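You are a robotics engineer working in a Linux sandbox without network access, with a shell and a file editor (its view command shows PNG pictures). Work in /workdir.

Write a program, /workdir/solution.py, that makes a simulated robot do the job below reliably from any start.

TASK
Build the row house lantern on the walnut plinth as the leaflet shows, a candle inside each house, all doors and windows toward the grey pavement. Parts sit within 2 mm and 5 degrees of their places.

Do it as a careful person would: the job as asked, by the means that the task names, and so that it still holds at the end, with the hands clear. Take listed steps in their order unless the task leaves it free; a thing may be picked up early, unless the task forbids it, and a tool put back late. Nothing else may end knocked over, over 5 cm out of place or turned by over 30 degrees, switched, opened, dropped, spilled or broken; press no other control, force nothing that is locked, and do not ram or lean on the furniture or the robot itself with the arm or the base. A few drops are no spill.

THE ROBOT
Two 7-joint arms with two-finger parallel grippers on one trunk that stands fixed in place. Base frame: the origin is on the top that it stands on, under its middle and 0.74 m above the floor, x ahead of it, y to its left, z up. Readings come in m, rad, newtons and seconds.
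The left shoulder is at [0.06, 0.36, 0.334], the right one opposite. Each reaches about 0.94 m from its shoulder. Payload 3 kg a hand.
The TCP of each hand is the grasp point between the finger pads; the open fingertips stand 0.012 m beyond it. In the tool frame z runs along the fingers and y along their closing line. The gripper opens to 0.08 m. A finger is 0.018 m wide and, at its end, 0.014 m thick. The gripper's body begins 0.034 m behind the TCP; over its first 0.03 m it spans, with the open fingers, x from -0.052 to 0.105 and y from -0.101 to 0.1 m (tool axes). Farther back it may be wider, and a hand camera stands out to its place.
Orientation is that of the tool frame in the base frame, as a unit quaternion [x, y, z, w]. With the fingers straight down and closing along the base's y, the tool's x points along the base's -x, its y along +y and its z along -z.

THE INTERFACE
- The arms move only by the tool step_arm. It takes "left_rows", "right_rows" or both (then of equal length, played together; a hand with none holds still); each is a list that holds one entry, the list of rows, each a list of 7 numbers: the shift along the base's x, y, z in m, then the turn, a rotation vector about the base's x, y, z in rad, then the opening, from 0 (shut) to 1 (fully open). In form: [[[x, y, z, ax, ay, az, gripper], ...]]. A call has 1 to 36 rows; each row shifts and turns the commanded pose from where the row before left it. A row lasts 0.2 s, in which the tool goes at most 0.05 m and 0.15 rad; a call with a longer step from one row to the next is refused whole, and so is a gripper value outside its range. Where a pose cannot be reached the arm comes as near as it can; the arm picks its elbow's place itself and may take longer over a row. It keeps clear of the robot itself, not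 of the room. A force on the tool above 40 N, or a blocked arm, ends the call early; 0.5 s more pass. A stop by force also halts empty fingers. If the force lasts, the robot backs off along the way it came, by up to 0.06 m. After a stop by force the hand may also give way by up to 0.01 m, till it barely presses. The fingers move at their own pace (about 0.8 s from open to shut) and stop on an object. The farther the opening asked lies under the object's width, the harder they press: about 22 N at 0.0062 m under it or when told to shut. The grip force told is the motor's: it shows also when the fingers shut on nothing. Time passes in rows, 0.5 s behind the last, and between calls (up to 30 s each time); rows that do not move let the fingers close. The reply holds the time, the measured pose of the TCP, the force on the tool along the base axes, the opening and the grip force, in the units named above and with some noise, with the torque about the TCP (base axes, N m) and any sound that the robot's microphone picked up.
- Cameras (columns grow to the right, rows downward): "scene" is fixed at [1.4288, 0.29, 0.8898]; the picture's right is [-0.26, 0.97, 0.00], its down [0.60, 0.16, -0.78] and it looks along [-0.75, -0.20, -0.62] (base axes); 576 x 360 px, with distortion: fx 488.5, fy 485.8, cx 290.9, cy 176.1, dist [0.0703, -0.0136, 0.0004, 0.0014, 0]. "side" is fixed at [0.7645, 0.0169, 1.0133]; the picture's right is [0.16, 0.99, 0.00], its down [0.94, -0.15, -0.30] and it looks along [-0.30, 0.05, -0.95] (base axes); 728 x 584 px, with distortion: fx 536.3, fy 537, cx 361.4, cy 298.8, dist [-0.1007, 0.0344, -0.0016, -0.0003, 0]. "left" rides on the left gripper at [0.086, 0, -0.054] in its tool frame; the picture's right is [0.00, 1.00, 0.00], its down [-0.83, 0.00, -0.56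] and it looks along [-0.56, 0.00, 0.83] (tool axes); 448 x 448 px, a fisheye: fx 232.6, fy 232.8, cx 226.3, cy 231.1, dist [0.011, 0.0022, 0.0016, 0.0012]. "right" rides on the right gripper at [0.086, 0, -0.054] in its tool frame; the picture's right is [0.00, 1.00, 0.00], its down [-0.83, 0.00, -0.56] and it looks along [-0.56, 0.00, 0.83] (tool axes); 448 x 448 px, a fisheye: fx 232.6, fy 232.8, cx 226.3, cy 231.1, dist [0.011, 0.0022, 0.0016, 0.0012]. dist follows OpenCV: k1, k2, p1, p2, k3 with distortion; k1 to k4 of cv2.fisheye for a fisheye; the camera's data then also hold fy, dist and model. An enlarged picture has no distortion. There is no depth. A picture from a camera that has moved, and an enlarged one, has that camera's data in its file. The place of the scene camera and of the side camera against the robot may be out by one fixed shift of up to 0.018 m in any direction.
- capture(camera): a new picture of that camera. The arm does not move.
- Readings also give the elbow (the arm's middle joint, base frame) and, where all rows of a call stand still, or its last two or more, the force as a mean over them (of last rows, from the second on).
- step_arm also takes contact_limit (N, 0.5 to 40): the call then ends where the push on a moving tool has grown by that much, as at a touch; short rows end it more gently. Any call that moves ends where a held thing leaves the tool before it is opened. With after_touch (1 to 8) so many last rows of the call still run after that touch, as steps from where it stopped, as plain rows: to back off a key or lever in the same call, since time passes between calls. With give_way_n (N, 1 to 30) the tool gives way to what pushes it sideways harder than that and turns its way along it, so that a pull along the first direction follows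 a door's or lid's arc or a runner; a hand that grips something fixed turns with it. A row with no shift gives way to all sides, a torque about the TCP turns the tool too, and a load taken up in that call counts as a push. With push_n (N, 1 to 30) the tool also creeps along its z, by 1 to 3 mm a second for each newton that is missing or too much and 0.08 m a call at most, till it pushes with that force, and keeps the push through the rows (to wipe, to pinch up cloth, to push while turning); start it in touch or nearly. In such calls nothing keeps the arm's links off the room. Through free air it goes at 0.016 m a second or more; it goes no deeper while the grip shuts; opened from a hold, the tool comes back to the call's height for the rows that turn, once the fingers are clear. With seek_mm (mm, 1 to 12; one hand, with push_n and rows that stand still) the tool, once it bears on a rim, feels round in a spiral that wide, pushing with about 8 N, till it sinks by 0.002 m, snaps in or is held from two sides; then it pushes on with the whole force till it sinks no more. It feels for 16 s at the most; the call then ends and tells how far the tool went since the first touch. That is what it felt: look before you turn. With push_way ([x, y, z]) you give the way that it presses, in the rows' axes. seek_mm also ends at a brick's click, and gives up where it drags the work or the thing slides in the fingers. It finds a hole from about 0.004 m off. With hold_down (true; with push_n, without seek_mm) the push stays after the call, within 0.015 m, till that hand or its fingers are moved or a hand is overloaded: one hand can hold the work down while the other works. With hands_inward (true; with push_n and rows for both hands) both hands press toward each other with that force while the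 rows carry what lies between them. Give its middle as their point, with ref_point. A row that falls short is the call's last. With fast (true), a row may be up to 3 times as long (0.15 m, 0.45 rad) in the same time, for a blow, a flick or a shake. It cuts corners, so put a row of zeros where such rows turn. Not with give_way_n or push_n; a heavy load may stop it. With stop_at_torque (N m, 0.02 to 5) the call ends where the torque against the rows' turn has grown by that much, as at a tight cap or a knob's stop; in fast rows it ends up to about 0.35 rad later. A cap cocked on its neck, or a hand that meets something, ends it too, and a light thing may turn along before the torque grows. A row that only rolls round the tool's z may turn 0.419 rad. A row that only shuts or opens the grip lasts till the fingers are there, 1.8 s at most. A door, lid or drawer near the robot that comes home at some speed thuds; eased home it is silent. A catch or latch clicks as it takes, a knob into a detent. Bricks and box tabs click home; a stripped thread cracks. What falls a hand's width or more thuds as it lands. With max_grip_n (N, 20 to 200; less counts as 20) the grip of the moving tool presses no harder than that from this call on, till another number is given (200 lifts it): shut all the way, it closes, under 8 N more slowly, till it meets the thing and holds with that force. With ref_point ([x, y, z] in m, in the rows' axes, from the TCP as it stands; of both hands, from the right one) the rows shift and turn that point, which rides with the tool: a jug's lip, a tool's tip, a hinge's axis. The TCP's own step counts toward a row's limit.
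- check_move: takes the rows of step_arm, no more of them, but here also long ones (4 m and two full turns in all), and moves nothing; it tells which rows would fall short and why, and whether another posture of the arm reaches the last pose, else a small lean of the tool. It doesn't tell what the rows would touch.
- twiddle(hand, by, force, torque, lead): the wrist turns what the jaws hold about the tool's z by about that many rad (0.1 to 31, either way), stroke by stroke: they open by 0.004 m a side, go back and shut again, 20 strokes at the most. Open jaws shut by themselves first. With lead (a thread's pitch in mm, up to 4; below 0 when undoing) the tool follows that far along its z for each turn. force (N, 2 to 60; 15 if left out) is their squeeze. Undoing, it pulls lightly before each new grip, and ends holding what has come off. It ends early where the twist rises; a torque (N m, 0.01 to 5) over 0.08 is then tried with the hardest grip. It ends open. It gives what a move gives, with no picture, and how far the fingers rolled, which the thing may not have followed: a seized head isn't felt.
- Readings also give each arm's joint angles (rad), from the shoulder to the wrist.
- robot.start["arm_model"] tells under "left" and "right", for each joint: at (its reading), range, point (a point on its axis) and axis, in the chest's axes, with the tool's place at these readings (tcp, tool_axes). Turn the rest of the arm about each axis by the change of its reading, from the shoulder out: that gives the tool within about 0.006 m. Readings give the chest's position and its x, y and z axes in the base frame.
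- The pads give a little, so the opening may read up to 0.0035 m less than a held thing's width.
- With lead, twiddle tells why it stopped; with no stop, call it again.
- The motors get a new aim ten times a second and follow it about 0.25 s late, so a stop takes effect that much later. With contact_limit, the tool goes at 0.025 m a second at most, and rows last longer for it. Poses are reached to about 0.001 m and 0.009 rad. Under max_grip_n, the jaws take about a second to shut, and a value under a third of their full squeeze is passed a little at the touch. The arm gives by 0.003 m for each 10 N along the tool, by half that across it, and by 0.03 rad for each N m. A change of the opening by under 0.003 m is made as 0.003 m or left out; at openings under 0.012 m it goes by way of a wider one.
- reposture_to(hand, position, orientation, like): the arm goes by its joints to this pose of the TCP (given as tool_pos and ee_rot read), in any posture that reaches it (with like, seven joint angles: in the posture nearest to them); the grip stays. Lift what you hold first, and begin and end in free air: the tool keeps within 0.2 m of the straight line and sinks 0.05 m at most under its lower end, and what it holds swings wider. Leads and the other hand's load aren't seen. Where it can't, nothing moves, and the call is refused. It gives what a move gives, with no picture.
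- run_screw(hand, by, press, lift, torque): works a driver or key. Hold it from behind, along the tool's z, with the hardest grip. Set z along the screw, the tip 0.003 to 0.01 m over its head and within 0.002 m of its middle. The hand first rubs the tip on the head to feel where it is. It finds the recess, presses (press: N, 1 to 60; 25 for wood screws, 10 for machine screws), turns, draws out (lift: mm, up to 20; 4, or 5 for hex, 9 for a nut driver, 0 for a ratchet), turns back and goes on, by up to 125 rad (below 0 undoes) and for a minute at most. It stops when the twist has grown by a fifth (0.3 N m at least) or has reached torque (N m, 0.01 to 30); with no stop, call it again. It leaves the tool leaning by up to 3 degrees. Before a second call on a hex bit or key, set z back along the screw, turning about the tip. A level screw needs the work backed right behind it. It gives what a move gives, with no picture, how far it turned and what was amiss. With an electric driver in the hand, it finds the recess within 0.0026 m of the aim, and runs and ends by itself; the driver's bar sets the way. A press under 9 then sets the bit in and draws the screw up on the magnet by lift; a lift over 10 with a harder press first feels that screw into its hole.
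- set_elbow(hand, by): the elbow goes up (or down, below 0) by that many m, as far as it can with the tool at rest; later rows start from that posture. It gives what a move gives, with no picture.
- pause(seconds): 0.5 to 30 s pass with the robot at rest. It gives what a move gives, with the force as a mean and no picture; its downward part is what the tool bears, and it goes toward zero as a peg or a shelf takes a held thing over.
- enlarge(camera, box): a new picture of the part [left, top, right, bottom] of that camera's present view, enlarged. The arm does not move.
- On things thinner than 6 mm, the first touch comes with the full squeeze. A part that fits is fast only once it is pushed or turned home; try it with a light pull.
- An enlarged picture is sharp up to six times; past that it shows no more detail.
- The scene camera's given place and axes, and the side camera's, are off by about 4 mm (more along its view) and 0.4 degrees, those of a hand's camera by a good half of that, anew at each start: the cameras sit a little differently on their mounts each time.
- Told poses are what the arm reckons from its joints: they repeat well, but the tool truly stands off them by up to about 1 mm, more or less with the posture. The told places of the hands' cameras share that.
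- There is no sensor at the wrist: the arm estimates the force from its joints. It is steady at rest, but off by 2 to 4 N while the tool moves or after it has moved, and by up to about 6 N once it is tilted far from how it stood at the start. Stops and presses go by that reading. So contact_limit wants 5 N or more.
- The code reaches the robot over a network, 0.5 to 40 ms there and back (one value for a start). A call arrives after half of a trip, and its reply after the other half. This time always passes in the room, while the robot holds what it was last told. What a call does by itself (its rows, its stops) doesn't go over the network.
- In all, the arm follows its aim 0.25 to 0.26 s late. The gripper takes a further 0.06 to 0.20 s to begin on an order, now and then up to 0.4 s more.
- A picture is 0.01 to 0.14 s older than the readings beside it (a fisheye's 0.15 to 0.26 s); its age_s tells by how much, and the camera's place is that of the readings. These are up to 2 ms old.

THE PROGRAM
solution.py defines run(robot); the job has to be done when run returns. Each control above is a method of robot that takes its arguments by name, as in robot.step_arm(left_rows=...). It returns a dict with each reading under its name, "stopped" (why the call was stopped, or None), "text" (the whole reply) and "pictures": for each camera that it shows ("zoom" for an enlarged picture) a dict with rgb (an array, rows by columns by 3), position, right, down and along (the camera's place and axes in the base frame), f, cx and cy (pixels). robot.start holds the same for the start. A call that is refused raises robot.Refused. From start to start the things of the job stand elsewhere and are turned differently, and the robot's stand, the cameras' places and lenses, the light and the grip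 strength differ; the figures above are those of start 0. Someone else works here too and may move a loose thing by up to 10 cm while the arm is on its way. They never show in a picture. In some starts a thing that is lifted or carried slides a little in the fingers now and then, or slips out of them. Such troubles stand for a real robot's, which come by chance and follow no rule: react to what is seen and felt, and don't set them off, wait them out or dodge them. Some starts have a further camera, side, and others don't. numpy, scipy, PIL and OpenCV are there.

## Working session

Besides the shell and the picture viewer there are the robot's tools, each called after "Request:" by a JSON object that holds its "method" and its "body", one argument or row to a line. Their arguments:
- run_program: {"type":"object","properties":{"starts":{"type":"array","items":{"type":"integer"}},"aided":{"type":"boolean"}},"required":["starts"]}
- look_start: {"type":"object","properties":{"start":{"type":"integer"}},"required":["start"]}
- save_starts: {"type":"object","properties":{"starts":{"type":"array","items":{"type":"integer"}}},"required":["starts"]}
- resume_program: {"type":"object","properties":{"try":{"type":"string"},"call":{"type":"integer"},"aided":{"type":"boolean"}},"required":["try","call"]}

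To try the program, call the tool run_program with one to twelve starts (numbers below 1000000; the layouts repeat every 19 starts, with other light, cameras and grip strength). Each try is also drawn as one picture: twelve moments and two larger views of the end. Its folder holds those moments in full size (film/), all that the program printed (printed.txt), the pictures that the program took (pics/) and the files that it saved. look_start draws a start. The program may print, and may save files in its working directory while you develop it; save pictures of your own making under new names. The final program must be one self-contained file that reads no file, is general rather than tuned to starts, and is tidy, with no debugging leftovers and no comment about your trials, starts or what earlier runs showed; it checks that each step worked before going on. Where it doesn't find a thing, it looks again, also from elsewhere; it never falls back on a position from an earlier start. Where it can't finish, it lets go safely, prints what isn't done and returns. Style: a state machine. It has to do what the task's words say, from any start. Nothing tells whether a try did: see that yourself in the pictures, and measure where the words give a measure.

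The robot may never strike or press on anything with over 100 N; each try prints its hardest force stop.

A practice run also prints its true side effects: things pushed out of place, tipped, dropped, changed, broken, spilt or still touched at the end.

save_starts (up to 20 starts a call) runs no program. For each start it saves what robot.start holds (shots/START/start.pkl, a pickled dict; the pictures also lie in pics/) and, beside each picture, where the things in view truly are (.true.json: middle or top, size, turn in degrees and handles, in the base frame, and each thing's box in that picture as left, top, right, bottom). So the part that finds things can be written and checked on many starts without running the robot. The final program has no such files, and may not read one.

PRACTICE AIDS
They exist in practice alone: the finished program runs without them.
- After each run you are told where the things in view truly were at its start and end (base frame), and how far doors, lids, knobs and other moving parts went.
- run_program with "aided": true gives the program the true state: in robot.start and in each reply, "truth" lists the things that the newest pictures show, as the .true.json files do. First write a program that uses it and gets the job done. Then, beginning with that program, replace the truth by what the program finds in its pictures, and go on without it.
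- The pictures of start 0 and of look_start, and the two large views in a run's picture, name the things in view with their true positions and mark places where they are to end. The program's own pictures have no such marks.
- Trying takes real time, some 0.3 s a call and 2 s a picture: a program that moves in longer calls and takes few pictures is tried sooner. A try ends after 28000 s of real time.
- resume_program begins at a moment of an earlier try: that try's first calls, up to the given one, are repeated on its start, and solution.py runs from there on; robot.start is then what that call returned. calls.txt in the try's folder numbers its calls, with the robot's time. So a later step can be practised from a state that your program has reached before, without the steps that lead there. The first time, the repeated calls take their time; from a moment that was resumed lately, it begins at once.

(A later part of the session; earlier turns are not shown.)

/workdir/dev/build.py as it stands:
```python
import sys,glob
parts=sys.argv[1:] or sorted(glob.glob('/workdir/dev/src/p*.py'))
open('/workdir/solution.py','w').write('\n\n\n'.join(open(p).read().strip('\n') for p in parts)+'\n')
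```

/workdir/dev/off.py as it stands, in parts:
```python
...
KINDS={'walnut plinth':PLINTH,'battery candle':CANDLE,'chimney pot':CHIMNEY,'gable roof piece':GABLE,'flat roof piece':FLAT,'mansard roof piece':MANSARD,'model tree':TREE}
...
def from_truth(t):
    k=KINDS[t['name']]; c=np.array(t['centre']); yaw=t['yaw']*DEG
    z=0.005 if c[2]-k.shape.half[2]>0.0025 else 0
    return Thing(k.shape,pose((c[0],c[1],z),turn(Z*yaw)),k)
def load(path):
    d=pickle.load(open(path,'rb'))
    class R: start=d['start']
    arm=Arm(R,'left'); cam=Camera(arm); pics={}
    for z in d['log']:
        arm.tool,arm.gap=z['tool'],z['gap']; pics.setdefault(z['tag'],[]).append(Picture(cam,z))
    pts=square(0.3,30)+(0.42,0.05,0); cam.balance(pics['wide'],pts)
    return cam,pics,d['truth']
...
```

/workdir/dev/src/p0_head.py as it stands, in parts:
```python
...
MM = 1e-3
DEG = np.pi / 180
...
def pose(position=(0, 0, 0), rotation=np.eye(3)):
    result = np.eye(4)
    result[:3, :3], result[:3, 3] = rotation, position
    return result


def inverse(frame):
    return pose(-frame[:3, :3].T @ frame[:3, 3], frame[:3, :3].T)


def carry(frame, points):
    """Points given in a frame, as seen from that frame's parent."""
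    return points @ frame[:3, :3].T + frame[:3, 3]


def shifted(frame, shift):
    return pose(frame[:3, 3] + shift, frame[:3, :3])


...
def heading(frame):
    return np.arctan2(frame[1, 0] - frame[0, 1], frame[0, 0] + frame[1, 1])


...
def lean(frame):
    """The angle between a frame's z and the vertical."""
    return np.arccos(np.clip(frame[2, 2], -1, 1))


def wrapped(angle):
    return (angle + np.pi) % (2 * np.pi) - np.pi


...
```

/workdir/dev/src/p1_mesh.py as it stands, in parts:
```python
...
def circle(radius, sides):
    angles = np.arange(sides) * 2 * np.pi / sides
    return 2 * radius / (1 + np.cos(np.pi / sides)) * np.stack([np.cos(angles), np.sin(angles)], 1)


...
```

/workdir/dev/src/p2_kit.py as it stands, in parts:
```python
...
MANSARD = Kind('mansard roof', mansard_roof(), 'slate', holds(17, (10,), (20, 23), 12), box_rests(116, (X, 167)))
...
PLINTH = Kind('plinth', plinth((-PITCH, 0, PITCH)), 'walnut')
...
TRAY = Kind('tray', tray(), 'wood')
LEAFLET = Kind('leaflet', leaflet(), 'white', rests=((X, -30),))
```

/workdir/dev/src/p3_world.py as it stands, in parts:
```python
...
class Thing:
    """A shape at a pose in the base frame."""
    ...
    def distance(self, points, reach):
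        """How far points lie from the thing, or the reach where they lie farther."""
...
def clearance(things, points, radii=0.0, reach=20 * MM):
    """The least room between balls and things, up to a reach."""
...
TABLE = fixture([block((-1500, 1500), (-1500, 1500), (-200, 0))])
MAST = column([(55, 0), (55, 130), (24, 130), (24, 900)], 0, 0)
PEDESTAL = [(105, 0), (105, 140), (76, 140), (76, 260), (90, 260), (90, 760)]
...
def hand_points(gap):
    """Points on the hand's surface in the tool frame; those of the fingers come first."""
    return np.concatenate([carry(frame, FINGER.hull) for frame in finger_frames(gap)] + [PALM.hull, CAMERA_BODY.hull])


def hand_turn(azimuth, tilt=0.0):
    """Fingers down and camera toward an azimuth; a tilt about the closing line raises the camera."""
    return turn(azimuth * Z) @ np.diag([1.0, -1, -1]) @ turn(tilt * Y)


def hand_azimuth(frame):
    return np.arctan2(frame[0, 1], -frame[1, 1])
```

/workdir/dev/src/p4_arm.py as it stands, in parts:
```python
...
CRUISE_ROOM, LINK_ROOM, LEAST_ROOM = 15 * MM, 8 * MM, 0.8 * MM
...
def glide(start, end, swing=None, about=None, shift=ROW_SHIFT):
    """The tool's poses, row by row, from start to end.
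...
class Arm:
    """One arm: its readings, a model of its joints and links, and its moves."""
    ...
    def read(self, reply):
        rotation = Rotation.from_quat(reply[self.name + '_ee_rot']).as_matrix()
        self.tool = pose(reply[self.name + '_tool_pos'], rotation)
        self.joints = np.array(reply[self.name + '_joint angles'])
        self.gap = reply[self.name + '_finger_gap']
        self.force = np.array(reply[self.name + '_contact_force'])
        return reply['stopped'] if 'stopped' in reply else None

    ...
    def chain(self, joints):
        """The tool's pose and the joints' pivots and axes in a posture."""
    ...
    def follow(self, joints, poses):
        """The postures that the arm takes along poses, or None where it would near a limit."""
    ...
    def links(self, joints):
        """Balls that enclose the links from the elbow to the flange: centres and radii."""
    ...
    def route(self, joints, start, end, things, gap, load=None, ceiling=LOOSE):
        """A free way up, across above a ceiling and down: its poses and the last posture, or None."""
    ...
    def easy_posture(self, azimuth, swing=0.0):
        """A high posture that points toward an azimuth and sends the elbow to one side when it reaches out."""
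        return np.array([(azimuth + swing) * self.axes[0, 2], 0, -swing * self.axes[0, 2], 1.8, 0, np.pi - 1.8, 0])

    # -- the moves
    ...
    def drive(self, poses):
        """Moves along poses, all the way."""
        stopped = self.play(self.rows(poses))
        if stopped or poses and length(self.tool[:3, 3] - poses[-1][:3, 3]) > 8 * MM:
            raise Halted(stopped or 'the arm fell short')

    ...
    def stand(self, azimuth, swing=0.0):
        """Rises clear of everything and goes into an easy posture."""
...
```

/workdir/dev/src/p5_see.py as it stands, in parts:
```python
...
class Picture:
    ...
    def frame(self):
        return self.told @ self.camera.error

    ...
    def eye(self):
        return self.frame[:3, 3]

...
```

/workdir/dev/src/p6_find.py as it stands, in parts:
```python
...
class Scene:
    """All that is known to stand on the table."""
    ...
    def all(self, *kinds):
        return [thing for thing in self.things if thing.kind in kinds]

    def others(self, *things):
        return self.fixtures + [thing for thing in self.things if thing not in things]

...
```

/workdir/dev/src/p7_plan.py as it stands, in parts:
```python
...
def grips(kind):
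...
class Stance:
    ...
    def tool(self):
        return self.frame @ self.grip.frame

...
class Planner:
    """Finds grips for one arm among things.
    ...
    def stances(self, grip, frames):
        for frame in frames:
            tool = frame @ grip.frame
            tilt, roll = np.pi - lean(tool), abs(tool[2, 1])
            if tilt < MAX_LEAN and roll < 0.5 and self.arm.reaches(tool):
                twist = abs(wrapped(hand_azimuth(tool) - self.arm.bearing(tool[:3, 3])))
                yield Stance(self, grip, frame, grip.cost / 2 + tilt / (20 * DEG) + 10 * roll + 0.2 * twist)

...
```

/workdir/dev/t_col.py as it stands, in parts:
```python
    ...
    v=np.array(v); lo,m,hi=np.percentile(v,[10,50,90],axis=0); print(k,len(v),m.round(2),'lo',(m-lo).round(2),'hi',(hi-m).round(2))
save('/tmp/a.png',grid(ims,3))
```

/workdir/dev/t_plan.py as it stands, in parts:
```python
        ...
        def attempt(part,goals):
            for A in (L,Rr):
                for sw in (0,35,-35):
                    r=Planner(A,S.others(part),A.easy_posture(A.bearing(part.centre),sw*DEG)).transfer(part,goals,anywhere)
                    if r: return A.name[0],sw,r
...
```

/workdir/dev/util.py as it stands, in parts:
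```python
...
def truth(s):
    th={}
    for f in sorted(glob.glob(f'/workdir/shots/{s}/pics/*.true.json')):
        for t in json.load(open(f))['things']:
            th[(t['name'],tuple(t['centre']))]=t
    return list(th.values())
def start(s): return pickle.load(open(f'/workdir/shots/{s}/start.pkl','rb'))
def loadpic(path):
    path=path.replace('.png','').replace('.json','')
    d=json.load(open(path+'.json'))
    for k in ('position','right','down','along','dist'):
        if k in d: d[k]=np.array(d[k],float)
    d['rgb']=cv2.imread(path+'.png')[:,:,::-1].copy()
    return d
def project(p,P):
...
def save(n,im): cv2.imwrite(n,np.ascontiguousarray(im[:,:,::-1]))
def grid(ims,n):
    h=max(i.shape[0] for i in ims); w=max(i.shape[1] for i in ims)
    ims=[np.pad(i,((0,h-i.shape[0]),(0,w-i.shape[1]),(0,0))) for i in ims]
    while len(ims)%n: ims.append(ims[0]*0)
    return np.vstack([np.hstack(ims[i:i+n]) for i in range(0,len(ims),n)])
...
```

Request:
{"method": "run_program", "body": {
  "starts": [3]
}}

```text
start 3: the program ran to its end; ended at 89 s after 110 calls; force stops 0; side effects: none; picture: runs/010_start3/film.png
truly, at the start (base frame, m): walnut plinth middle [0.455, 0.016, 0.013], turned -31.0 degrees; battery candle middle [0.486, 0.245, 0.021], turned 43.0 degrees; red ground floor piece middle [0.24, -0.208, 0.029], turned 48.0 degrees; red upper floor piece middle [0.296, -0.147, 0.026], turned 47.0 degrees; gable roof piece middle [0.599, 0.132, 0.023], turned 46.0 degrees; battery candle middle [0.672, 0.219, 0.021], turned -153.0 degrees; teal ground floor piece middle [0.181, -0.253, 0.029], turned 130.0 degrees; teal upper floor piece middle [0.178, -0.039, 0.026], turned 45.0 degrees; teal upper floor piece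 middle [0.122, -0.1, 0.026], turned 50.0 degrees; flat roof piece middle [0.237, -0.093, 0.017], turned 46.0 degrees; chimney pot middle [0.511, 0.312, 0.016], turned -100.0 degrees; battery candle middle [0.526, 0.404, 0.016], turned -150.0 degrees; yellow ground floor piece middle [0.305, -0.279, 0.024], turned -63.0 degrees; yellow upper floor piece middle [0.542, 0.189, 0.026], turned 47.0 degrees; mansard roof piece middle [0.066, -0.162, 0.023], turned 47.0 degrees; chimney pot middle [0.668, 0.28, 0.016], turned 111.0 degrees
truly, at the end (base frame, m): walnut plinth middle [0.455, 0.016, 0.013], turned -31.0 degrees; battery candle middle [0.486, 0.245, 0.021], turned 43.0 degrees; red ground floor piece middle [0.24, -0.208, 0.029], turned 48.0 degrees; red upper floor piece middle [0.296, -0.147, 0.026], turned 47.0 degrees; gable roof piece middle [0.599, 0.132, 0.023], turned 46.0 degrees; battery candle middle [0.672, 0.219, 0.021], turned -153.0 degrees; teal ground floor piece middle [0.181, -0.253, 0.029], turned 130.0 degrees; teal upper floor piece middle [0.178, -0.039, 0.026], turned 45.0 degrees; teal upper floor piece middle [0.122, -0.1, 0.026], turned 50.0 degrees; flat roof piece middle [0.237, -0.093, 0.017], turned 46.0 degrees; chimney pot middle [0.511, 0.312, 0.016], turned -100.0 degrees; battery candle middle [0.526, 0.404, 0.016], turned -150.0 degrees; yellow ground floor piece middle [0.305, -0.279, 0.024], turned -63.0 degrees; yellow upper floor piece middle [0.542, 0.189, 0.026], turned 47.0 degrees; mansard roof piece middle [0.066, -0.162, 0.023], turned 47.0 degrees; chimney pot middle [0.668, 0.28, 0.016], turned 111.0 degrees
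0 47 0.025 xmin 0.004 balls [ 46  21  83  11 105 110 100 110 -34 -39 -14  22] hand 28 [ 1.47  0.53  0.18  2.27 -0.26  0.35 -0.46]
0 47 0.12 xmin -0.017 balls [100  16  68  26 106 111 101 111 -54 -41   9  62] hand 46 [ 1.36  0.31  0.35  2.31 -0.2   0.55 -0.47]
0 -133 no route
0 -43 0.025 xmin 0.004 balls [ 37  14  63  29 105 110 100 110 -48 -59 -27  12] hand 26 [ 1.66  0.52  0.01  2.28 -0.02  0.34 -2.2 ]
0 -43 0.12 xmin -0.013 balls [ 97  14  58  35 106 111 101 111 -61 -47   5  59] hand 39 [ 1.59  0.29  0.11  2.31 -0.06  0.54 -2.14]
35 47 0.025 xmin 0.004 balls [ 42  18  75  17 105 110 100 110 -40 -47 -20  17] hand 28 [ 1.54  0.53  0.11  2.28 -0.17  0.34 -0.52]
35 47 0.12 xmin -0.013 balls [ 99  15  65  28 106 111 101 111 -56 -42   8  61] hand 47 [ 1.44  0.3   0.26  2.31 -0.14  0.55 -0.51]
35 -133 no route
35 -43 0.025 xmin 0.001 balls [ 55  27  93   2 105 110 100 110 -25 -28  -4  31] hand 24 [ 1.35  0.55  0.28  2.26 -0.41  0.37 -1.91]
35 -43 0.12 xmin -0.017 balls [104  18  75  19 106 111 101 111 -48 -35  13  66] hand 38 [ 1.21  0.33  0.49  2.3  -0.29  0.56 -1.97]
65 47 0.025 xmin 0.004 balls [ 66  33 103  -6 105 110 100 110 -16 -16   7  42] hand 28 [ 1.25  0.57  0.36  2.25 -0.52  0.4  -0.28]
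65 47 0.12 xmin -0.017 balls [108  21  80  14 106 111 101 111 -43 -29  17  70] hand 46 [ 1.11  0.35  0.59  2.3  -0.36  0.57 -0.35]
65 -133 no route
65 -43 0.025 xmin 0.001 balls [ 93  45 119 -13 105 110 100 110   1   6  31  68] hand 24 [ 1.04  0.64  0.56  2.23 -0.77  0.48 -1.67]
65 -43 0.12 xmin -0.017 balls [123  28  94   2 106 111 101 111 -28 -13  32  84] hand 38 [ 0.88  0.43  0.81  2.29 -0.54  0.62 -1.8 ]
left hand would fall short: row 13 (row 13: the arm would meet the robot's body; short by 0.007 m and 0.0 rad; no clear posture reaches the last pose from here; it does with the tool turned by [0.192, -0.175, 0.0] rad about the base axes)
```

```bash
cd /workdir/dev; python3 - <<'E'
from util import *
fs=sorted(glob.glob('/workdir/runs/010_start3/pics/*scene.png'))
ims=[]
for f in fs[:2]:
    p=loadpic(f); im=cv2.resize(p['rgb'],None,fx=1.6,fy=1.6)
    for z in np.arange(0,.9,.1):
        u=project(p,np.array([0,0,z]))*1.6; cv2.circle(im,tuple(int(v) for v in u),2,(255,0,0),-1); cv2.putText(im,'%.1f'%z,(int(u[0])+14,int(u[1])),0,.4,(255,0,0))
    ims.append(im)
save('/tmp/a.png',grid(ims,2))
E
```

```text
(no output)
```

View /tmp/a.png

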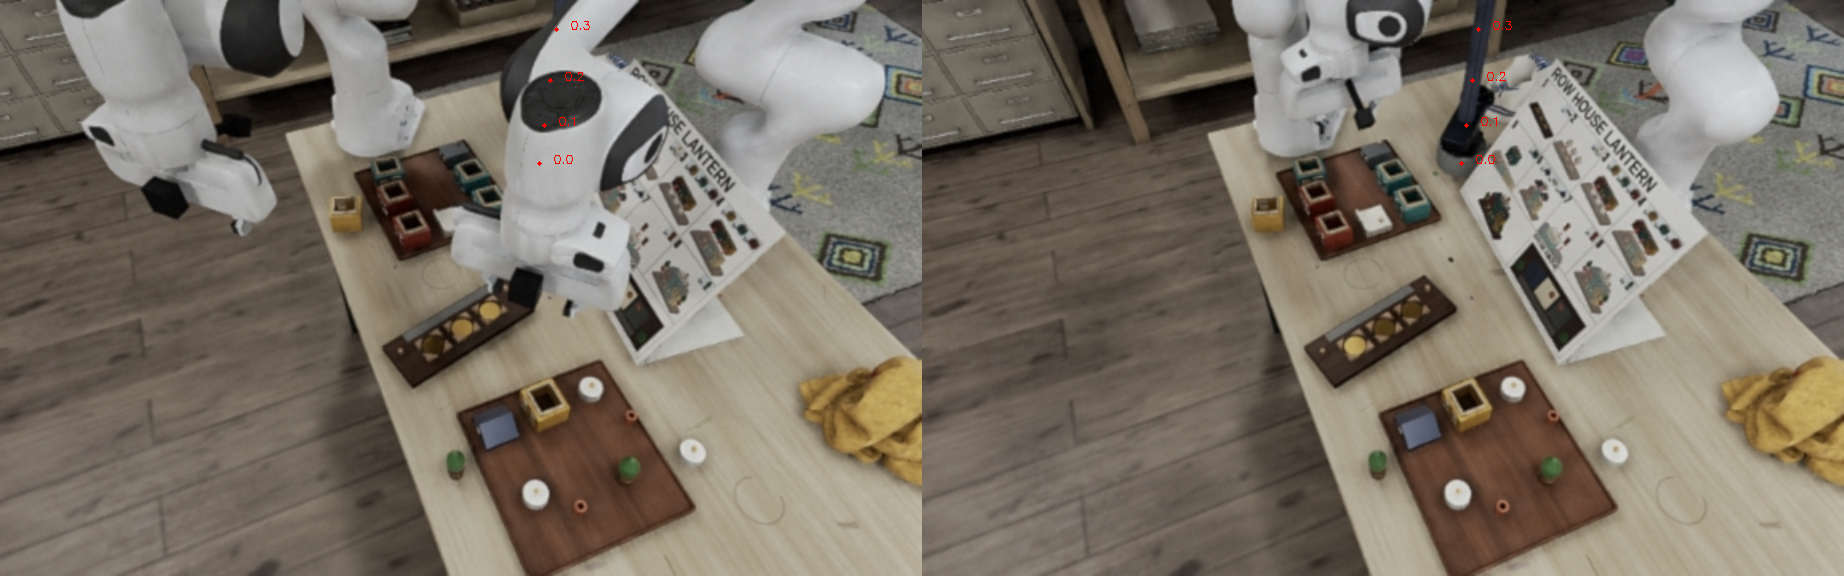

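```bash
cd /workdir/dev; cat > x_mast.py <<'E'
def run(robot):
    L,R=Arm(robot,'left'),Arm(robot,'right')
    R.stand(-110*DEG); print(R.joints.round(2),R.tool[:3,3].round(2))
    for sw in (0,45,80,-45,0):
        L.stand(-70*DEG,sw*DEG); print(sw,L.joints.round(2),L.easy_posture(-70*DEG,sw*DEG).round(2),L.tool[:3,3].round(2))
        top=pose((0.15,-0.16,0.2),hand_turn(0,0)); r=L.route(L.joints,L.tool,top,[],0.08,ceiling=.15)
        L.drive(r[0]); print('   ',L.joints.round(2),r[1].round(2),((L.tool-top)[:3,3]*1e3).round(1))
E
python3 build.py src/p[0-7]*.py x_mast.py; cat > /tmp/t.py <<'E'
import sys; sys.path.insert(0,'/workdir/dev')
from off import *
class R: start=start(3)
for n in('left','right'):
    L=Arm(R,n); print(L.axes.round(2)[:,2], L.limits.round(2).tolist(), L.span)
E
python3 /tmp/t.py
```

```text
[-1.    0.   -1.    0.    0.61 -0.    1.  ] [[-2.86, 2.86], [-1.73, 1.73], [-2.86, 2.86], [0.1, 3.04], [-2.86, 2.86], [-0.58, 3.12], [-3.65, 2.08]] 0.7172117051598079
[ 1.    0.    1.    0.   -0.49 -0.   -1.  ] [[-2.86, 2.86], [-1.73, 1.73], [-2.86, 2.86], [0.1, 3.04], [-2.86, 2.86], [-0.58, 3.12], [-3.65, 2.08]] 0.7172704301145959
```

Request:
{"method": "run_program", "body": {
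  "starts": [3]
}}

```text
start 3: the program crashed; ended at 18 s after 7 calls; force stops 0; side effects: none; picture: runs/011_start3/film.png
truly, at the start (base frame, m): walnut plinth middle [0.455, 0.016, 0.013], turned -31.0 degrees; battery candle middle [0.486, 0.245, 0.021], turned 43.0 degrees; red ground floor piece middle [0.24, -0.208, 0.029], turned 48.0 degrees; red upper floor piece middle [0.296, -0.147, 0.026], turned 47.0 degrees; gable roof piece middle [0.599, 0.132, 0.023], turned 46.0 degrees; battery candle middle [0.672, 0.219, 0.021], turned -153.0 degrees; teal ground floor piece middle [0.181, -0.253, 0.029], turned 130.0 degrees; teal upper floor piece middle [0.178, -0.039, 0.026], turned 45.0 degrees; teal upper floor piece middle [0.122, -0.1, 0.026], turned 50.0 degrees; flat roof piece middle [0.237, -0.093, 0.017], turned 46.0 degrees; chimney pot middle [0.511, 0.312, 0.016], turned -100.0 degrees; battery candle middle [0.526, 0.404, 0.016], turned -150.0 degrees; yellow ground floor piece middle [0.305, -0.279, 0.024], turned -63.0 degrees; yellow upper floor piece middle [0.542, 0.189, 0.026], turned 47.0 degrees; mansard roof piece middle [0.066, -0.162, 0.023], turned 47.0 degrees; chimney pot middle [0.668, 0.28, 0.016], turned 111.0 degrees
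truly, at the end (base frame, m): walnut plinth middle [0.455, 0.016, 0.013], turned -31.0 degrees; battery candle middle [0.486, 0.245, 0.021], turned 43.0 degrees; red ground floor piece middle [0.24, -0.208, 0.029], turned 48.0 degrees; red upper floor piece middle [0.296, -0.147, 0.026], turned 47.0 degrees; gable roof piece middle [0.599, 0.132, 0.023], turned 46.0 degrees; battery candle middle [0.672, 0.219, 0.021], turned -153.0 degrees; teal ground floor piece middle [0.181, -0.253, 0.029], turned 130.0 degrees; teal upper floor piece middle [0.178, -0.039, 0.026], turned 45.0 degrees; teal upper floor piece middle [0.122, -0.1, 0.026], turned 50.0 degrees; flat roof piece middle [0.237, -0.093, 0.017], turned 46.0 degrees; chimney pot middle [0.511, 0.312, 0.016], turned -100.0 degrees; battery candle middle [0.526, 0.404, 0.016], turned -150.0 degrees; yellow ground floor piece middle [0.305, -0.279, 0.024], turned -63.0 degrees; yellow upper floor piece middle [0.542, 0.189, 0.026], turned 47.0 degrees; mansard roof piece middle [0.066, -0.162, 0.023], turned 47.0 degrees; chimney pot middle [0.668, 0.28, 0.016], turned 111.0 degrees
[-1.15  0.   -0.77  1.8   0.    1.34  0.  ] [-0.13 -0.89  0.44]
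0 [ 1.02  0.    0.21  1.8  -0.    1.34  0.  ] [1.22 0.   0.   1.8  0.   1.34 0.  ] [ 0.25 -0.17  0.44]
Traceback (most recent call last):
  File "solution.py", line 1357, in run
    L.drive(r[0]); print('   ',L.joints.round(2),r[1].round(2),((L.tool-top)[:3,3]*1e3).round(1))
    ~~~~~~~^^^^^^
  File "solution.py", line 638, in drive
    raise Halted(stopped or 'the arm fell short')
<run_path>.Halted: the arm fell short
```

```bash
cd /workdir; cut -c1-330 runs/011_start3/calls.txt; grep -n "step_arm" runs/010_start3/calls.txt | sed -n 4,7p | cut -c1-300
```

```text
1 1.6 s step_arm
2 4.6 s reposture_to
3 8.0 s reposture_to
4 9.1 s step_arm
5 10.6 s step_arm
6 13.0 s reposture_to
7 17.5 s step_arm
7:7 17.1 s step_arm
22:22 18.8 s step_arm
23:23 20.5 s step_arm
25:25 29.2 s step_arm
```

```bash
cd /workdir/dev; python3 - <<'E'
def sub(p,*pairs):
    s=open(p).read()
    for a,b in pairs:
        assert a in s,(p,a); s=s.replace(a,b)
    open(p,'w').write(s)
sub('src/p4_arm.py',('''sends the elbow to one side when it reaches out."""
        return np.array([(azimuth + swing) * self.axes[0, 2], 0, -swing * self.axes[0, 2], 1.8, 0, np.pi - 1.8, 0])
''','''has the elbow swung to one side."""
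        hand, joints = np.sign(self.axes[0, 2]), np.array([0, 0.35, 0, 1.5, 0, np.pi - 1.85, 0])
        upright = self.chain(joints)[0]
        for step in np.linspace(0, swing, 8)[1:]:
            joints[2] = -step * hand
            joints[0] += step * hand - joints[0]
            joints = self.follow(joints, [upright], 0)[0]
        return joints + azimuth * hand * np.eye(7)[0]
'''.replace('''        for step in np.linspace(0, swing, 8)[1:]:
            joints[2] = -step * hand
            joints[0] += step * hand - joints[0]
            joints = self.follow(joints, [upright], 0)[0]
''','''        for _ in range(round(abs(swing) / 0.1)):
            joints = self.follow(joints + 0.1 * np.sign(swing) * hand * np.array([1, 0, -1, 0, 0, 0, 0]), [upright])[0]
''')))
sub('src/p3_world.py',("(24, 130), (24, 900)","(19, 130), (19, 900)"))
E
cat > x_log.py <<'E'
import pickle as _pk, time as _time, traceback as _tb
class _Log:
    def __init__(s,robot): s.r=robot; s.start=robot.start; s.Refused=robot.Refused; s.log=[]; s.n=0
    def __getattr__(s,name):
        f=getattr(s.r,name)
        def call(**kw):
            s.n+=1; t=_time.time()
            try: rep=f(**kw)
            except s.Refused as e: s.log.append((name,kw,str(e),0)); raise
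            c=dict(rep); c['pictures']={k:{a:b for a,b in v.items() if a!='rgb'} for k,v in rep.get('pictures',{}).items()}
            s.log.append((name,kw,c,_time.time()-t)); return rep
        return call
_run=run
def run(robot):
    global _ROBOT
    _ROBOT=p=_Log(robot)
    try: _run(p)
    finally: _pk.dump(dict(start=robot.start,log=p.log),open('calls.pkl','wb'))
E
cat > /tmp/t.py <<'E'
import sys; sys.path.insert(0,'/workdir/dev')
from off import *
class R: start=start(3)
for n in('left','right'):
    L=Arm(R,n)
    for sw in(0,45,80,-45):
        q=L.easy_posture(-.5,sw*DEG); t,p,_=L.chain(q); print(n,sw,q.round(2),t[:3,3].round(2),round(np.pi-lean(t),3),p[3].round(2))
E
python3 /tmp/t.py; sed -i 's/L.stand(-70\*DEG/L.stand(-60*DEG/; s/easy_posture(-70/easy_posture(-60/; s/top=pose((0.15,-0.16,0.2),hand_turn(0,0))/top=pose((0.15,-0.12,0.2),hand_turn(.8,0))/; s/L.drive(r\[0\]);/print(L.can_drive(r[0])); L.play(L.rows(r[0]));/' x_mast.py; python3 build.py src/p[0-7]*.py x_mast.py x_log.py
```

```text
left 0 [0.5  0.35 0.   1.5  0.   1.29 0.  ] [0.64 0.04 0.37] 0.0 [0.22 0.27 0.6 ]
left 45 [-0.1   0.45  0.76  1.49 -0.31  1.33  0.18] [0.64 0.04 0.37] 0.0 [0.26 0.32 0.59]
left 80 [-0.35  0.64  1.16  1.47 -0.59  1.42  0.33] [0.64 0.04 0.37] 0.0 [0.29 0.36 0.57]
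left -45 [ 1.1   0.45 -0.76  1.49  0.31  1.33 -0.18] [0.64 0.04 0.37] 0.0 [0.2  0.22 0.59]
right 0 [-0.5   0.35  0.    1.5   0.    1.29  0.  ] [ 0.64 -0.68  0.37] 0.0 [ 0.22 -0.45  0.6 ]
right 45 [ 0.1   0.45 -0.76  1.49  0.31  1.33 -0.18] [ 0.64 -0.68  0.37] 0.0 [ 0.26 -0.4   0.59]
right 80 [ 0.35  0.64 -1.16  1.47  0.59  1.42 -0.33] [ 0.64 -0.68  0.37] 0.0 [ 0.29 -0.36  0.57]
right -45 [-1.1   0.45  0.76  1.49 -0.31  1.33  0.18] [ 0.64 -0.68  0.37] 0.0 [ 0.2  -0.5   0.59]
```

Request:
{"method": "run_program", "body": {
  "starts": [3]
}}

```text
start 3: the program ran to its end; ended at 58 s after 28 calls; force stops 0; side effects: none; picture: runs/012_start3/film.png
truly, at the start (base frame, m): walnut plinth middle [0.455, 0.016, 0.013], turned -31.0 degrees; battery candle middle [0.486, 0.245, 0.021], turned 43.0 degrees; red ground floor piece middle [0.24, -0.208, 0.029], turned 48.0 degrees; red upper floor piece middle [0.296, -0.147, 0.026], turned 47.0 degrees; gable roof piece middle [0.599, 0.132, 0.023], turned 46.0 degrees; battery candle middle [0.672, 0.219, 0.021], turned -153.0 degrees; teal ground floor piece middle [0.181, -0.253, 0.029], turned 130.0 degrees; teal upper floor piece middle [0.178, -0.039, 0.026], turned 45.0 degrees; teal upper floor piece middle [0.122, -0.1, 0.026], turned 50.0 degrees; flat roof piece middle [0.237, -0.093, 0.017], turned 46.0 degrees; chimney pot middle [0.511, 0.312, 0.016], turned -100.0 degrees; battery candle middle [0.526, 0.404, 0.016], turned -150.0 degrees; yellow ground floor piece middle [0.305, -0.279, 0.024], turned -63.0 degrees; yellow upper floor piece middle [0.542, 0.189, 0.026], turned 47.0 degrees; mansard roof piece middle [0.066, -0.162, 0.023], turned 47.0 degrees; chimney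 pot middle [0.668, 0.28, 0.016], turned 111.0 degrees
truly, at the end (base frame, m): walnut plinth middle [0.455, 0.016, 0.013], turned -31.0 degrees; battery candle middle [0.486, 0.245, 0.021], turned 43.0 degrees; red ground floor piece middle [0.24, -0.208, 0.029], turned 48.0 degrees; red upper floor piece middle [0.296, -0.147, 0.026], turned 47.0 degrees; gable roof piece middle [0.599, 0.132, 0.023], turned 46.0 degrees; battery candle middle [0.672, 0.219, 0.021], turned -153.0 degrees; teal ground floor piece middle [0.181, -0.253, 0.029], turned 130.0 degrees; teal upper floor piece middle [0.178, -0.039, 0.026], turned 45.0 degrees; teal upper floor piece middle [0.122, -0.1, 0.026], turned 50.0 degrees; flat roof piece middle [0.237, -0.093, 0.017], turned 46.0 degrees; chimney pot middle [0.511, 0.312, 0.016], turned -100.0 degrees; battery candle middle [0.526, 0.404, 0.016], turned -150.0 degrees; yellow ground floor piece middle [0.305, -0.279, 0.024], turned -63.0 degrees; yellow upper floor piece middle [0.542, 0.189, 0.026], turned 47.0 degrees; mansard roof piece middle [0.066, -0.162, 0.023], turned 47.0 degrees; chimney pot middle [0.668, 0.28, 0.016], turned 111.0 degrees
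[-1.87  0.35 -0.06  1.5   0.02  1.29 -0.01] [-0.17 -0.99  0.37]
0 [ 1.02  0.35  0.03  1.5  -0.01  1.3   0.01] [1.05 0.35 0.   1.5  0.   1.29 0.  ] [ 0.39 -0.22  0.37]
True
    [ 1.12  0.03  0.27  2.41 -0.01  0.7  -0.95] [ 1.17  0.02  0.22  2.42 -0.01  0.7  -0.95] [-1.1 -1.1 -0.6]
45 [ 0.46  0.44  0.74  1.49 -0.3   1.32  0.18] [ 0.45  0.45  0.76  1.49 -0.31  1.33  0.18] [ 0.39 -0.22  0.37]
True
    [ 0.41  0.05  0.97  2.42 -0.06  0.7  -0.92] [ 0.35  0.05  1.03  2.42 -0.06  0.7  -0.91] [-0.4 -0.2 -0.3]
80 [ 0.22  0.62  1.13  1.47 -0.56  1.41  0.31] [ 0.2   0.64  1.16  1.47 -0.59  1.42  0.33] [ 0.39 -0.22  0.37]
True
    [-0.12  0.58  1.52  2.37 -0.76  0.91 -0.42] [-0.13  0.57  1.53  2.37 -0.76  0.9  -0.42] [-1.   0.1 -0.2]
-45 [ 1.6   0.43 -0.69  1.49  0.28  1.32 -0.17] [ 1.65  0.45 -0.76  1.49  0.31  1.33 -0.18] [ 0.39 -0.22  0.37]
True
    [ 1.85  0.03 -0.46  2.42  0.01  0.69 -0.96] [ 1.92  0.03 -0.54  2.42  0.02  0.7  -0.97] [0.4 0.1 0.1]
0 [ 1.03  0.35  0.02  1.5  -0.01  1.29  0.01] [1.05 0.35 0.   1.5  0.   1.29 0.  ] [ 0.39 -0.22  0.37]
True
    [ 1.13  0.03  0.26  2.42 -0.02  0.7  -0.94] [ 1.18  0.02  0.21  2.42 -0.01  0.7  -0.95] [-0.4 -0.1 -0.2]
```

```bash
cd /workdir/dev; sed -i 's/np.array(\[0, 0.35, 0, 1.5, 0, np.pi - 1.85, 0\])/np.array([0, 0.27, 0, 1.55, 0, np.pi - 1.82, 0])/' src/p4_arm.py
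sed -i 's/for sw in (0,35,-35):/for sw in (0,50,90,-50):/; s/A.easy_posture(A.bearing(part.centre),sw\*DEG)/A.easy_posture(np.clip(A.bearing(part.centre),-60*DEG,60*DEG),sw*DEG*(1 if A is L else -1))/' t_plan.py
export OMP_NUM_THREADS=1 OPENBLAS_NUM_THREADS=1
(timeout 570 python3 t_plan.py 0 1 2 3 4 5 6 7 8 > /tmp/o1 2>&1 & timeout 570 python3 t_plan.py 9 10 11 12 13 14 15 16 17 18 > /tmp/o2 2>&1; wait; cat /tmp/o1 /tmp/o2)
```

```text
0 170 7s 
1 -95 11s  teal grou l90 r1 tilt-20 m6.0>tilt-20 m6.0 3s;
2 -11 7s 
3 -31 20s STAGE teal grou l0 r8 tilt-10 m6.0>tilt-10 m6.0 9s;  mansard r l90 r1 tilt-20 m2.0>tilt-20 m6.0 4s;
4 114 9s 
5 -66 20s  mansard r l90 r2 tilt-20 m6.0>tilt-20 m6.0 4s;  tree l0 r0 tilt50 m6.0>tilt50 m6.0 10s;
6 118 27s NONE mansard roof [ 0.06 -0.15];
7 150 8s 
8 -128 18s STAGE teal grou l0 r13 tilt-10 m6.0>tilt-10 m6.0 9s;
9 136 16s  tree l0 r0 tilt20 m6.0>tilt20 m2.0 10s;
10 -92 12s  teal grou l50 r5 tilt-30 m6.0>tilt-30 m6.0 2s;
11 103 28s NONE mansard roof [ 0.06 -0.15];
12 120 38s STAGE teal grou l0 r8 tilt-10 m6.0>tilt-10 m6.0 9s; NONE mansard roof [ 0.07 -0.15];
13 -167 7s 
14 156 29s NONE mansard roof [ 0.06 -0.15];
15 -76 13s  teal grou l50 r0 tilt-20 m6.0>tilt-20 m6.0 2s;  tree l0 r0 tilt40 m6.0>tilt40 m6.0 6s;
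16 -14 7s 
17 -49 65s  tree r0 r1 tilt20 m6.0>tilt20 m6.0 60s;
18 -15 26s NONE mansard roof [ 0.06 -0.15];
```

```bash
cd /workdir/dev; export OMP_NUM_THREADS=1; cat > t_why.py <<'E'
from off import *
K={k.name:k for k in list(KINDS.values())+[TRAY,LEAFLET,PLINTH]}
st=int(sys.argv[1]); kind=MANSARD
class R: start=start(st)
L,Rr=Arm(R,'left'),Arm(R,'right'); S=Scene([MAST,L.pedestal,Rr.pedestal])
S.things=[Thing(K[n].shape,f,K[n]) for n,f in pickle.load(open('scene_10.pkl','rb')) if n in('tray','leaflet')]
part=[from_truth(t) for t in truth(st) if 'mansard' in t['name']][0]; print(part.frame[:3,3],heading(part.frame)/DEG, carry(inverse(S.all(TRAY)[1].frame),part.centre), [t.centre for t in S.things])
names={id(MAST):'mast',id(L.pedestal):'Lp',id(Rr.pedestal):'Rp',id(TABLE):'table'}
nm=lambda t:names.get(id(t)) or t.kind.name[:7]
for A,a,sw in((L,-60,90),(L,-60,130),(Rr,60,0)):
  pl=Planner(A,S.others(part),A.easy_posture(a*DEG,sw*DEG))
  for g in grips(kind):
    if abs(g.cost-1.2)>.01 and abs(g.cost-4.2)>.01: continue
    for s in pl.stances(g,[part.frame]):
        hp=carry(s.tool,hand_points(g.width+7*MM)); bad=['%s%.0f'%(nm(t),clearance([t],hp)*1e3) for t in pl.things if clearance([t],hp)<1.6*MM]
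        over=shifted(s.tool,.15*Z); ps=None
        for k in(0,1):
            w=wrapped(hand_azimuth(over)-hand_azimuth(pl.tool)); w-=k*2*np.pi*np.sign(w)
            ps=ps or A.follow(pl.joints,glide(pl.tool,over,w,A.base)+glide(over,s.tool))
        lk=''
        if ps: c,r=A.links(ps[-1]); lk=['%s:%d:%.0f'%(nm(t),np.argmin(t.distance(c,r+.02)-r),clearance([t],c,r)*1e3) for t in pl.things if t is not A.pedestal and clearance([t],c,r)<LINK_ROOM]
        if ps and all(int(b.lstrip('abcdefghijklmnopqrstuvwxyzRL '))>-6 for b in bad): print(A.name[0],sw,'%.1f'%g.cost,'az%.0f tilt%.0f'%(hand_azimuth(s.tool)/DEG,(np.pi-lean(s.tool))/DEG*np.sign(s.tool[2,0]+1e-9)),bad,lk,bool(s.opening and s.way))
E
python3 t_why.py 6
```

```text
[ 0.065 -0.151  0.005] 43.0 [ 0.0803 -0.097   0.023 ] [array([0.1867, 0.229 , 0.1236]), array([0.601 , 0.2466, 0.006 ]), array([ 0.1904, -0.1628,  0.006 ])]
l 90 1.2 az43 tilt-30 ['mast-2'] [] False
l 90 1.2 az43 tilt-20 ['mast-2'] [] False
l 90 1.2 az43 tilt-10 ['mast-2'] [] False
l 90 1.2 az43 tilt0 [] ['mast:3:6'] False
l 90 1.2 az43 tilt10 ['Rp0'] ['mast:3:1'] False
l 90 1.2 az-137 tilt-10 ['Rp0'] ['mast:3:7'] False
l 90 1.2 az-137 tilt0 [] [] False
l 90 1.2 az-137 tilt10 ['mast-2'] [] False
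l 90 1.2 az-137 tilt20 ['mast-2'] [] False
l 90 1.2 az-137 tilt30 ['mast-2'] ['mast:3:-28'] False
l 90 1.2 az-137 tilt40 ['mast-2'] ['mast:3:-8'] False
l 90 1.2 az-137 tilt50 ['mast-2'] [] False
l 90 1.2 az-137 tilt60 ['mast-2', 'tray1'] ['leaflet:2:-5'] False
l 90 4.2 az133 tilt-10 ['mast-5', 'tray1'] ['mast:3:-5'] False
l 90 4.2 az133 tilt0 [] ['mast:3:-5'] False
l 90 4.2 az133 tilt10 ['Rp1', 'tray1'] [] False
l 90 4.2 az-47 tilt-10 ['Rp1', 'tray1'] [] False
l 90 4.2 az-47 tilt0 [] [] False
l 90 4.2 az-47 tilt10 ['tray1'] ['mast:3:0'] False
l 90 4.2 az-47 tilt20 ['tray-0'] ['mast:3:-5'] False
l 90 4.2 az-47 tilt30 ['tray-1'] ['mast:6:-10'] False
l 130 1.2 az43 tilt-30 ['mast-2'] [] False
l 130 1.2 az43 tilt-20 ['mast-2'] [] False
l 130 1.2 az43 tilt-10 ['mast-2'] [] False
l 130 1.2 az43 tilt0 [] [] False
l 130 1.2 az43 tilt10 ['Rp0'] ['mast:3:5'] False
l 130 1.2 az-137 tilt-10 ['Rp0'] ['mast:3:7'] False
l 130 1.2 az-137 tilt0 [] [] False
l 130 1.2 az-137 tilt10 ['mast-2'] [] False
l 130 1.2 az-137 tilt20 ['mast-2'] [] False
l 130 1.2 az-137 tilt30 ['mast-2'] [] False
l 130 1.2 az-137 tilt40 ['mast-2'] [] False
l 130 1.2 az-137 tilt50 ['mast-2'] [] False
l 130 1.2 az-137 tilt60 ['mast-2', 'tray1'] ['leaflet:2:-6'] False
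l 130 4.2 az133 tilt-10 ['mast-5', 'tray1'] ['mast:3:-0'] False
l 130 4.2 az133 tilt0 [] ['mast:3:5'] False
l 130 4.2 az133 tilt10 ['Rp1', 'tray1'] [] False
l 130 4.2 az-47 tilt-10 ['Rp1', 'tray1'] [] False
l 130 4.2 az-47 tilt0 [] [] False
l 130 4.2 az-47 tilt10 ['tray1'] ['mast:3:-2'] False
l 130 4.2 az-47 tilt20 ['tray-0'] ['mast:3:-9'] False
l 130 4.2 az-47 tilt30 ['tray-1'] ['mast:3:-12'] False
r 0 1.2 az-137 tilt40 ['mast-2'] [] False
r 0 1.2 az-137 tilt50 ['mast-2'] [] False
r 0 1.2 az-137 tilt60 ['mast-2', 'tray1'] [] False
```

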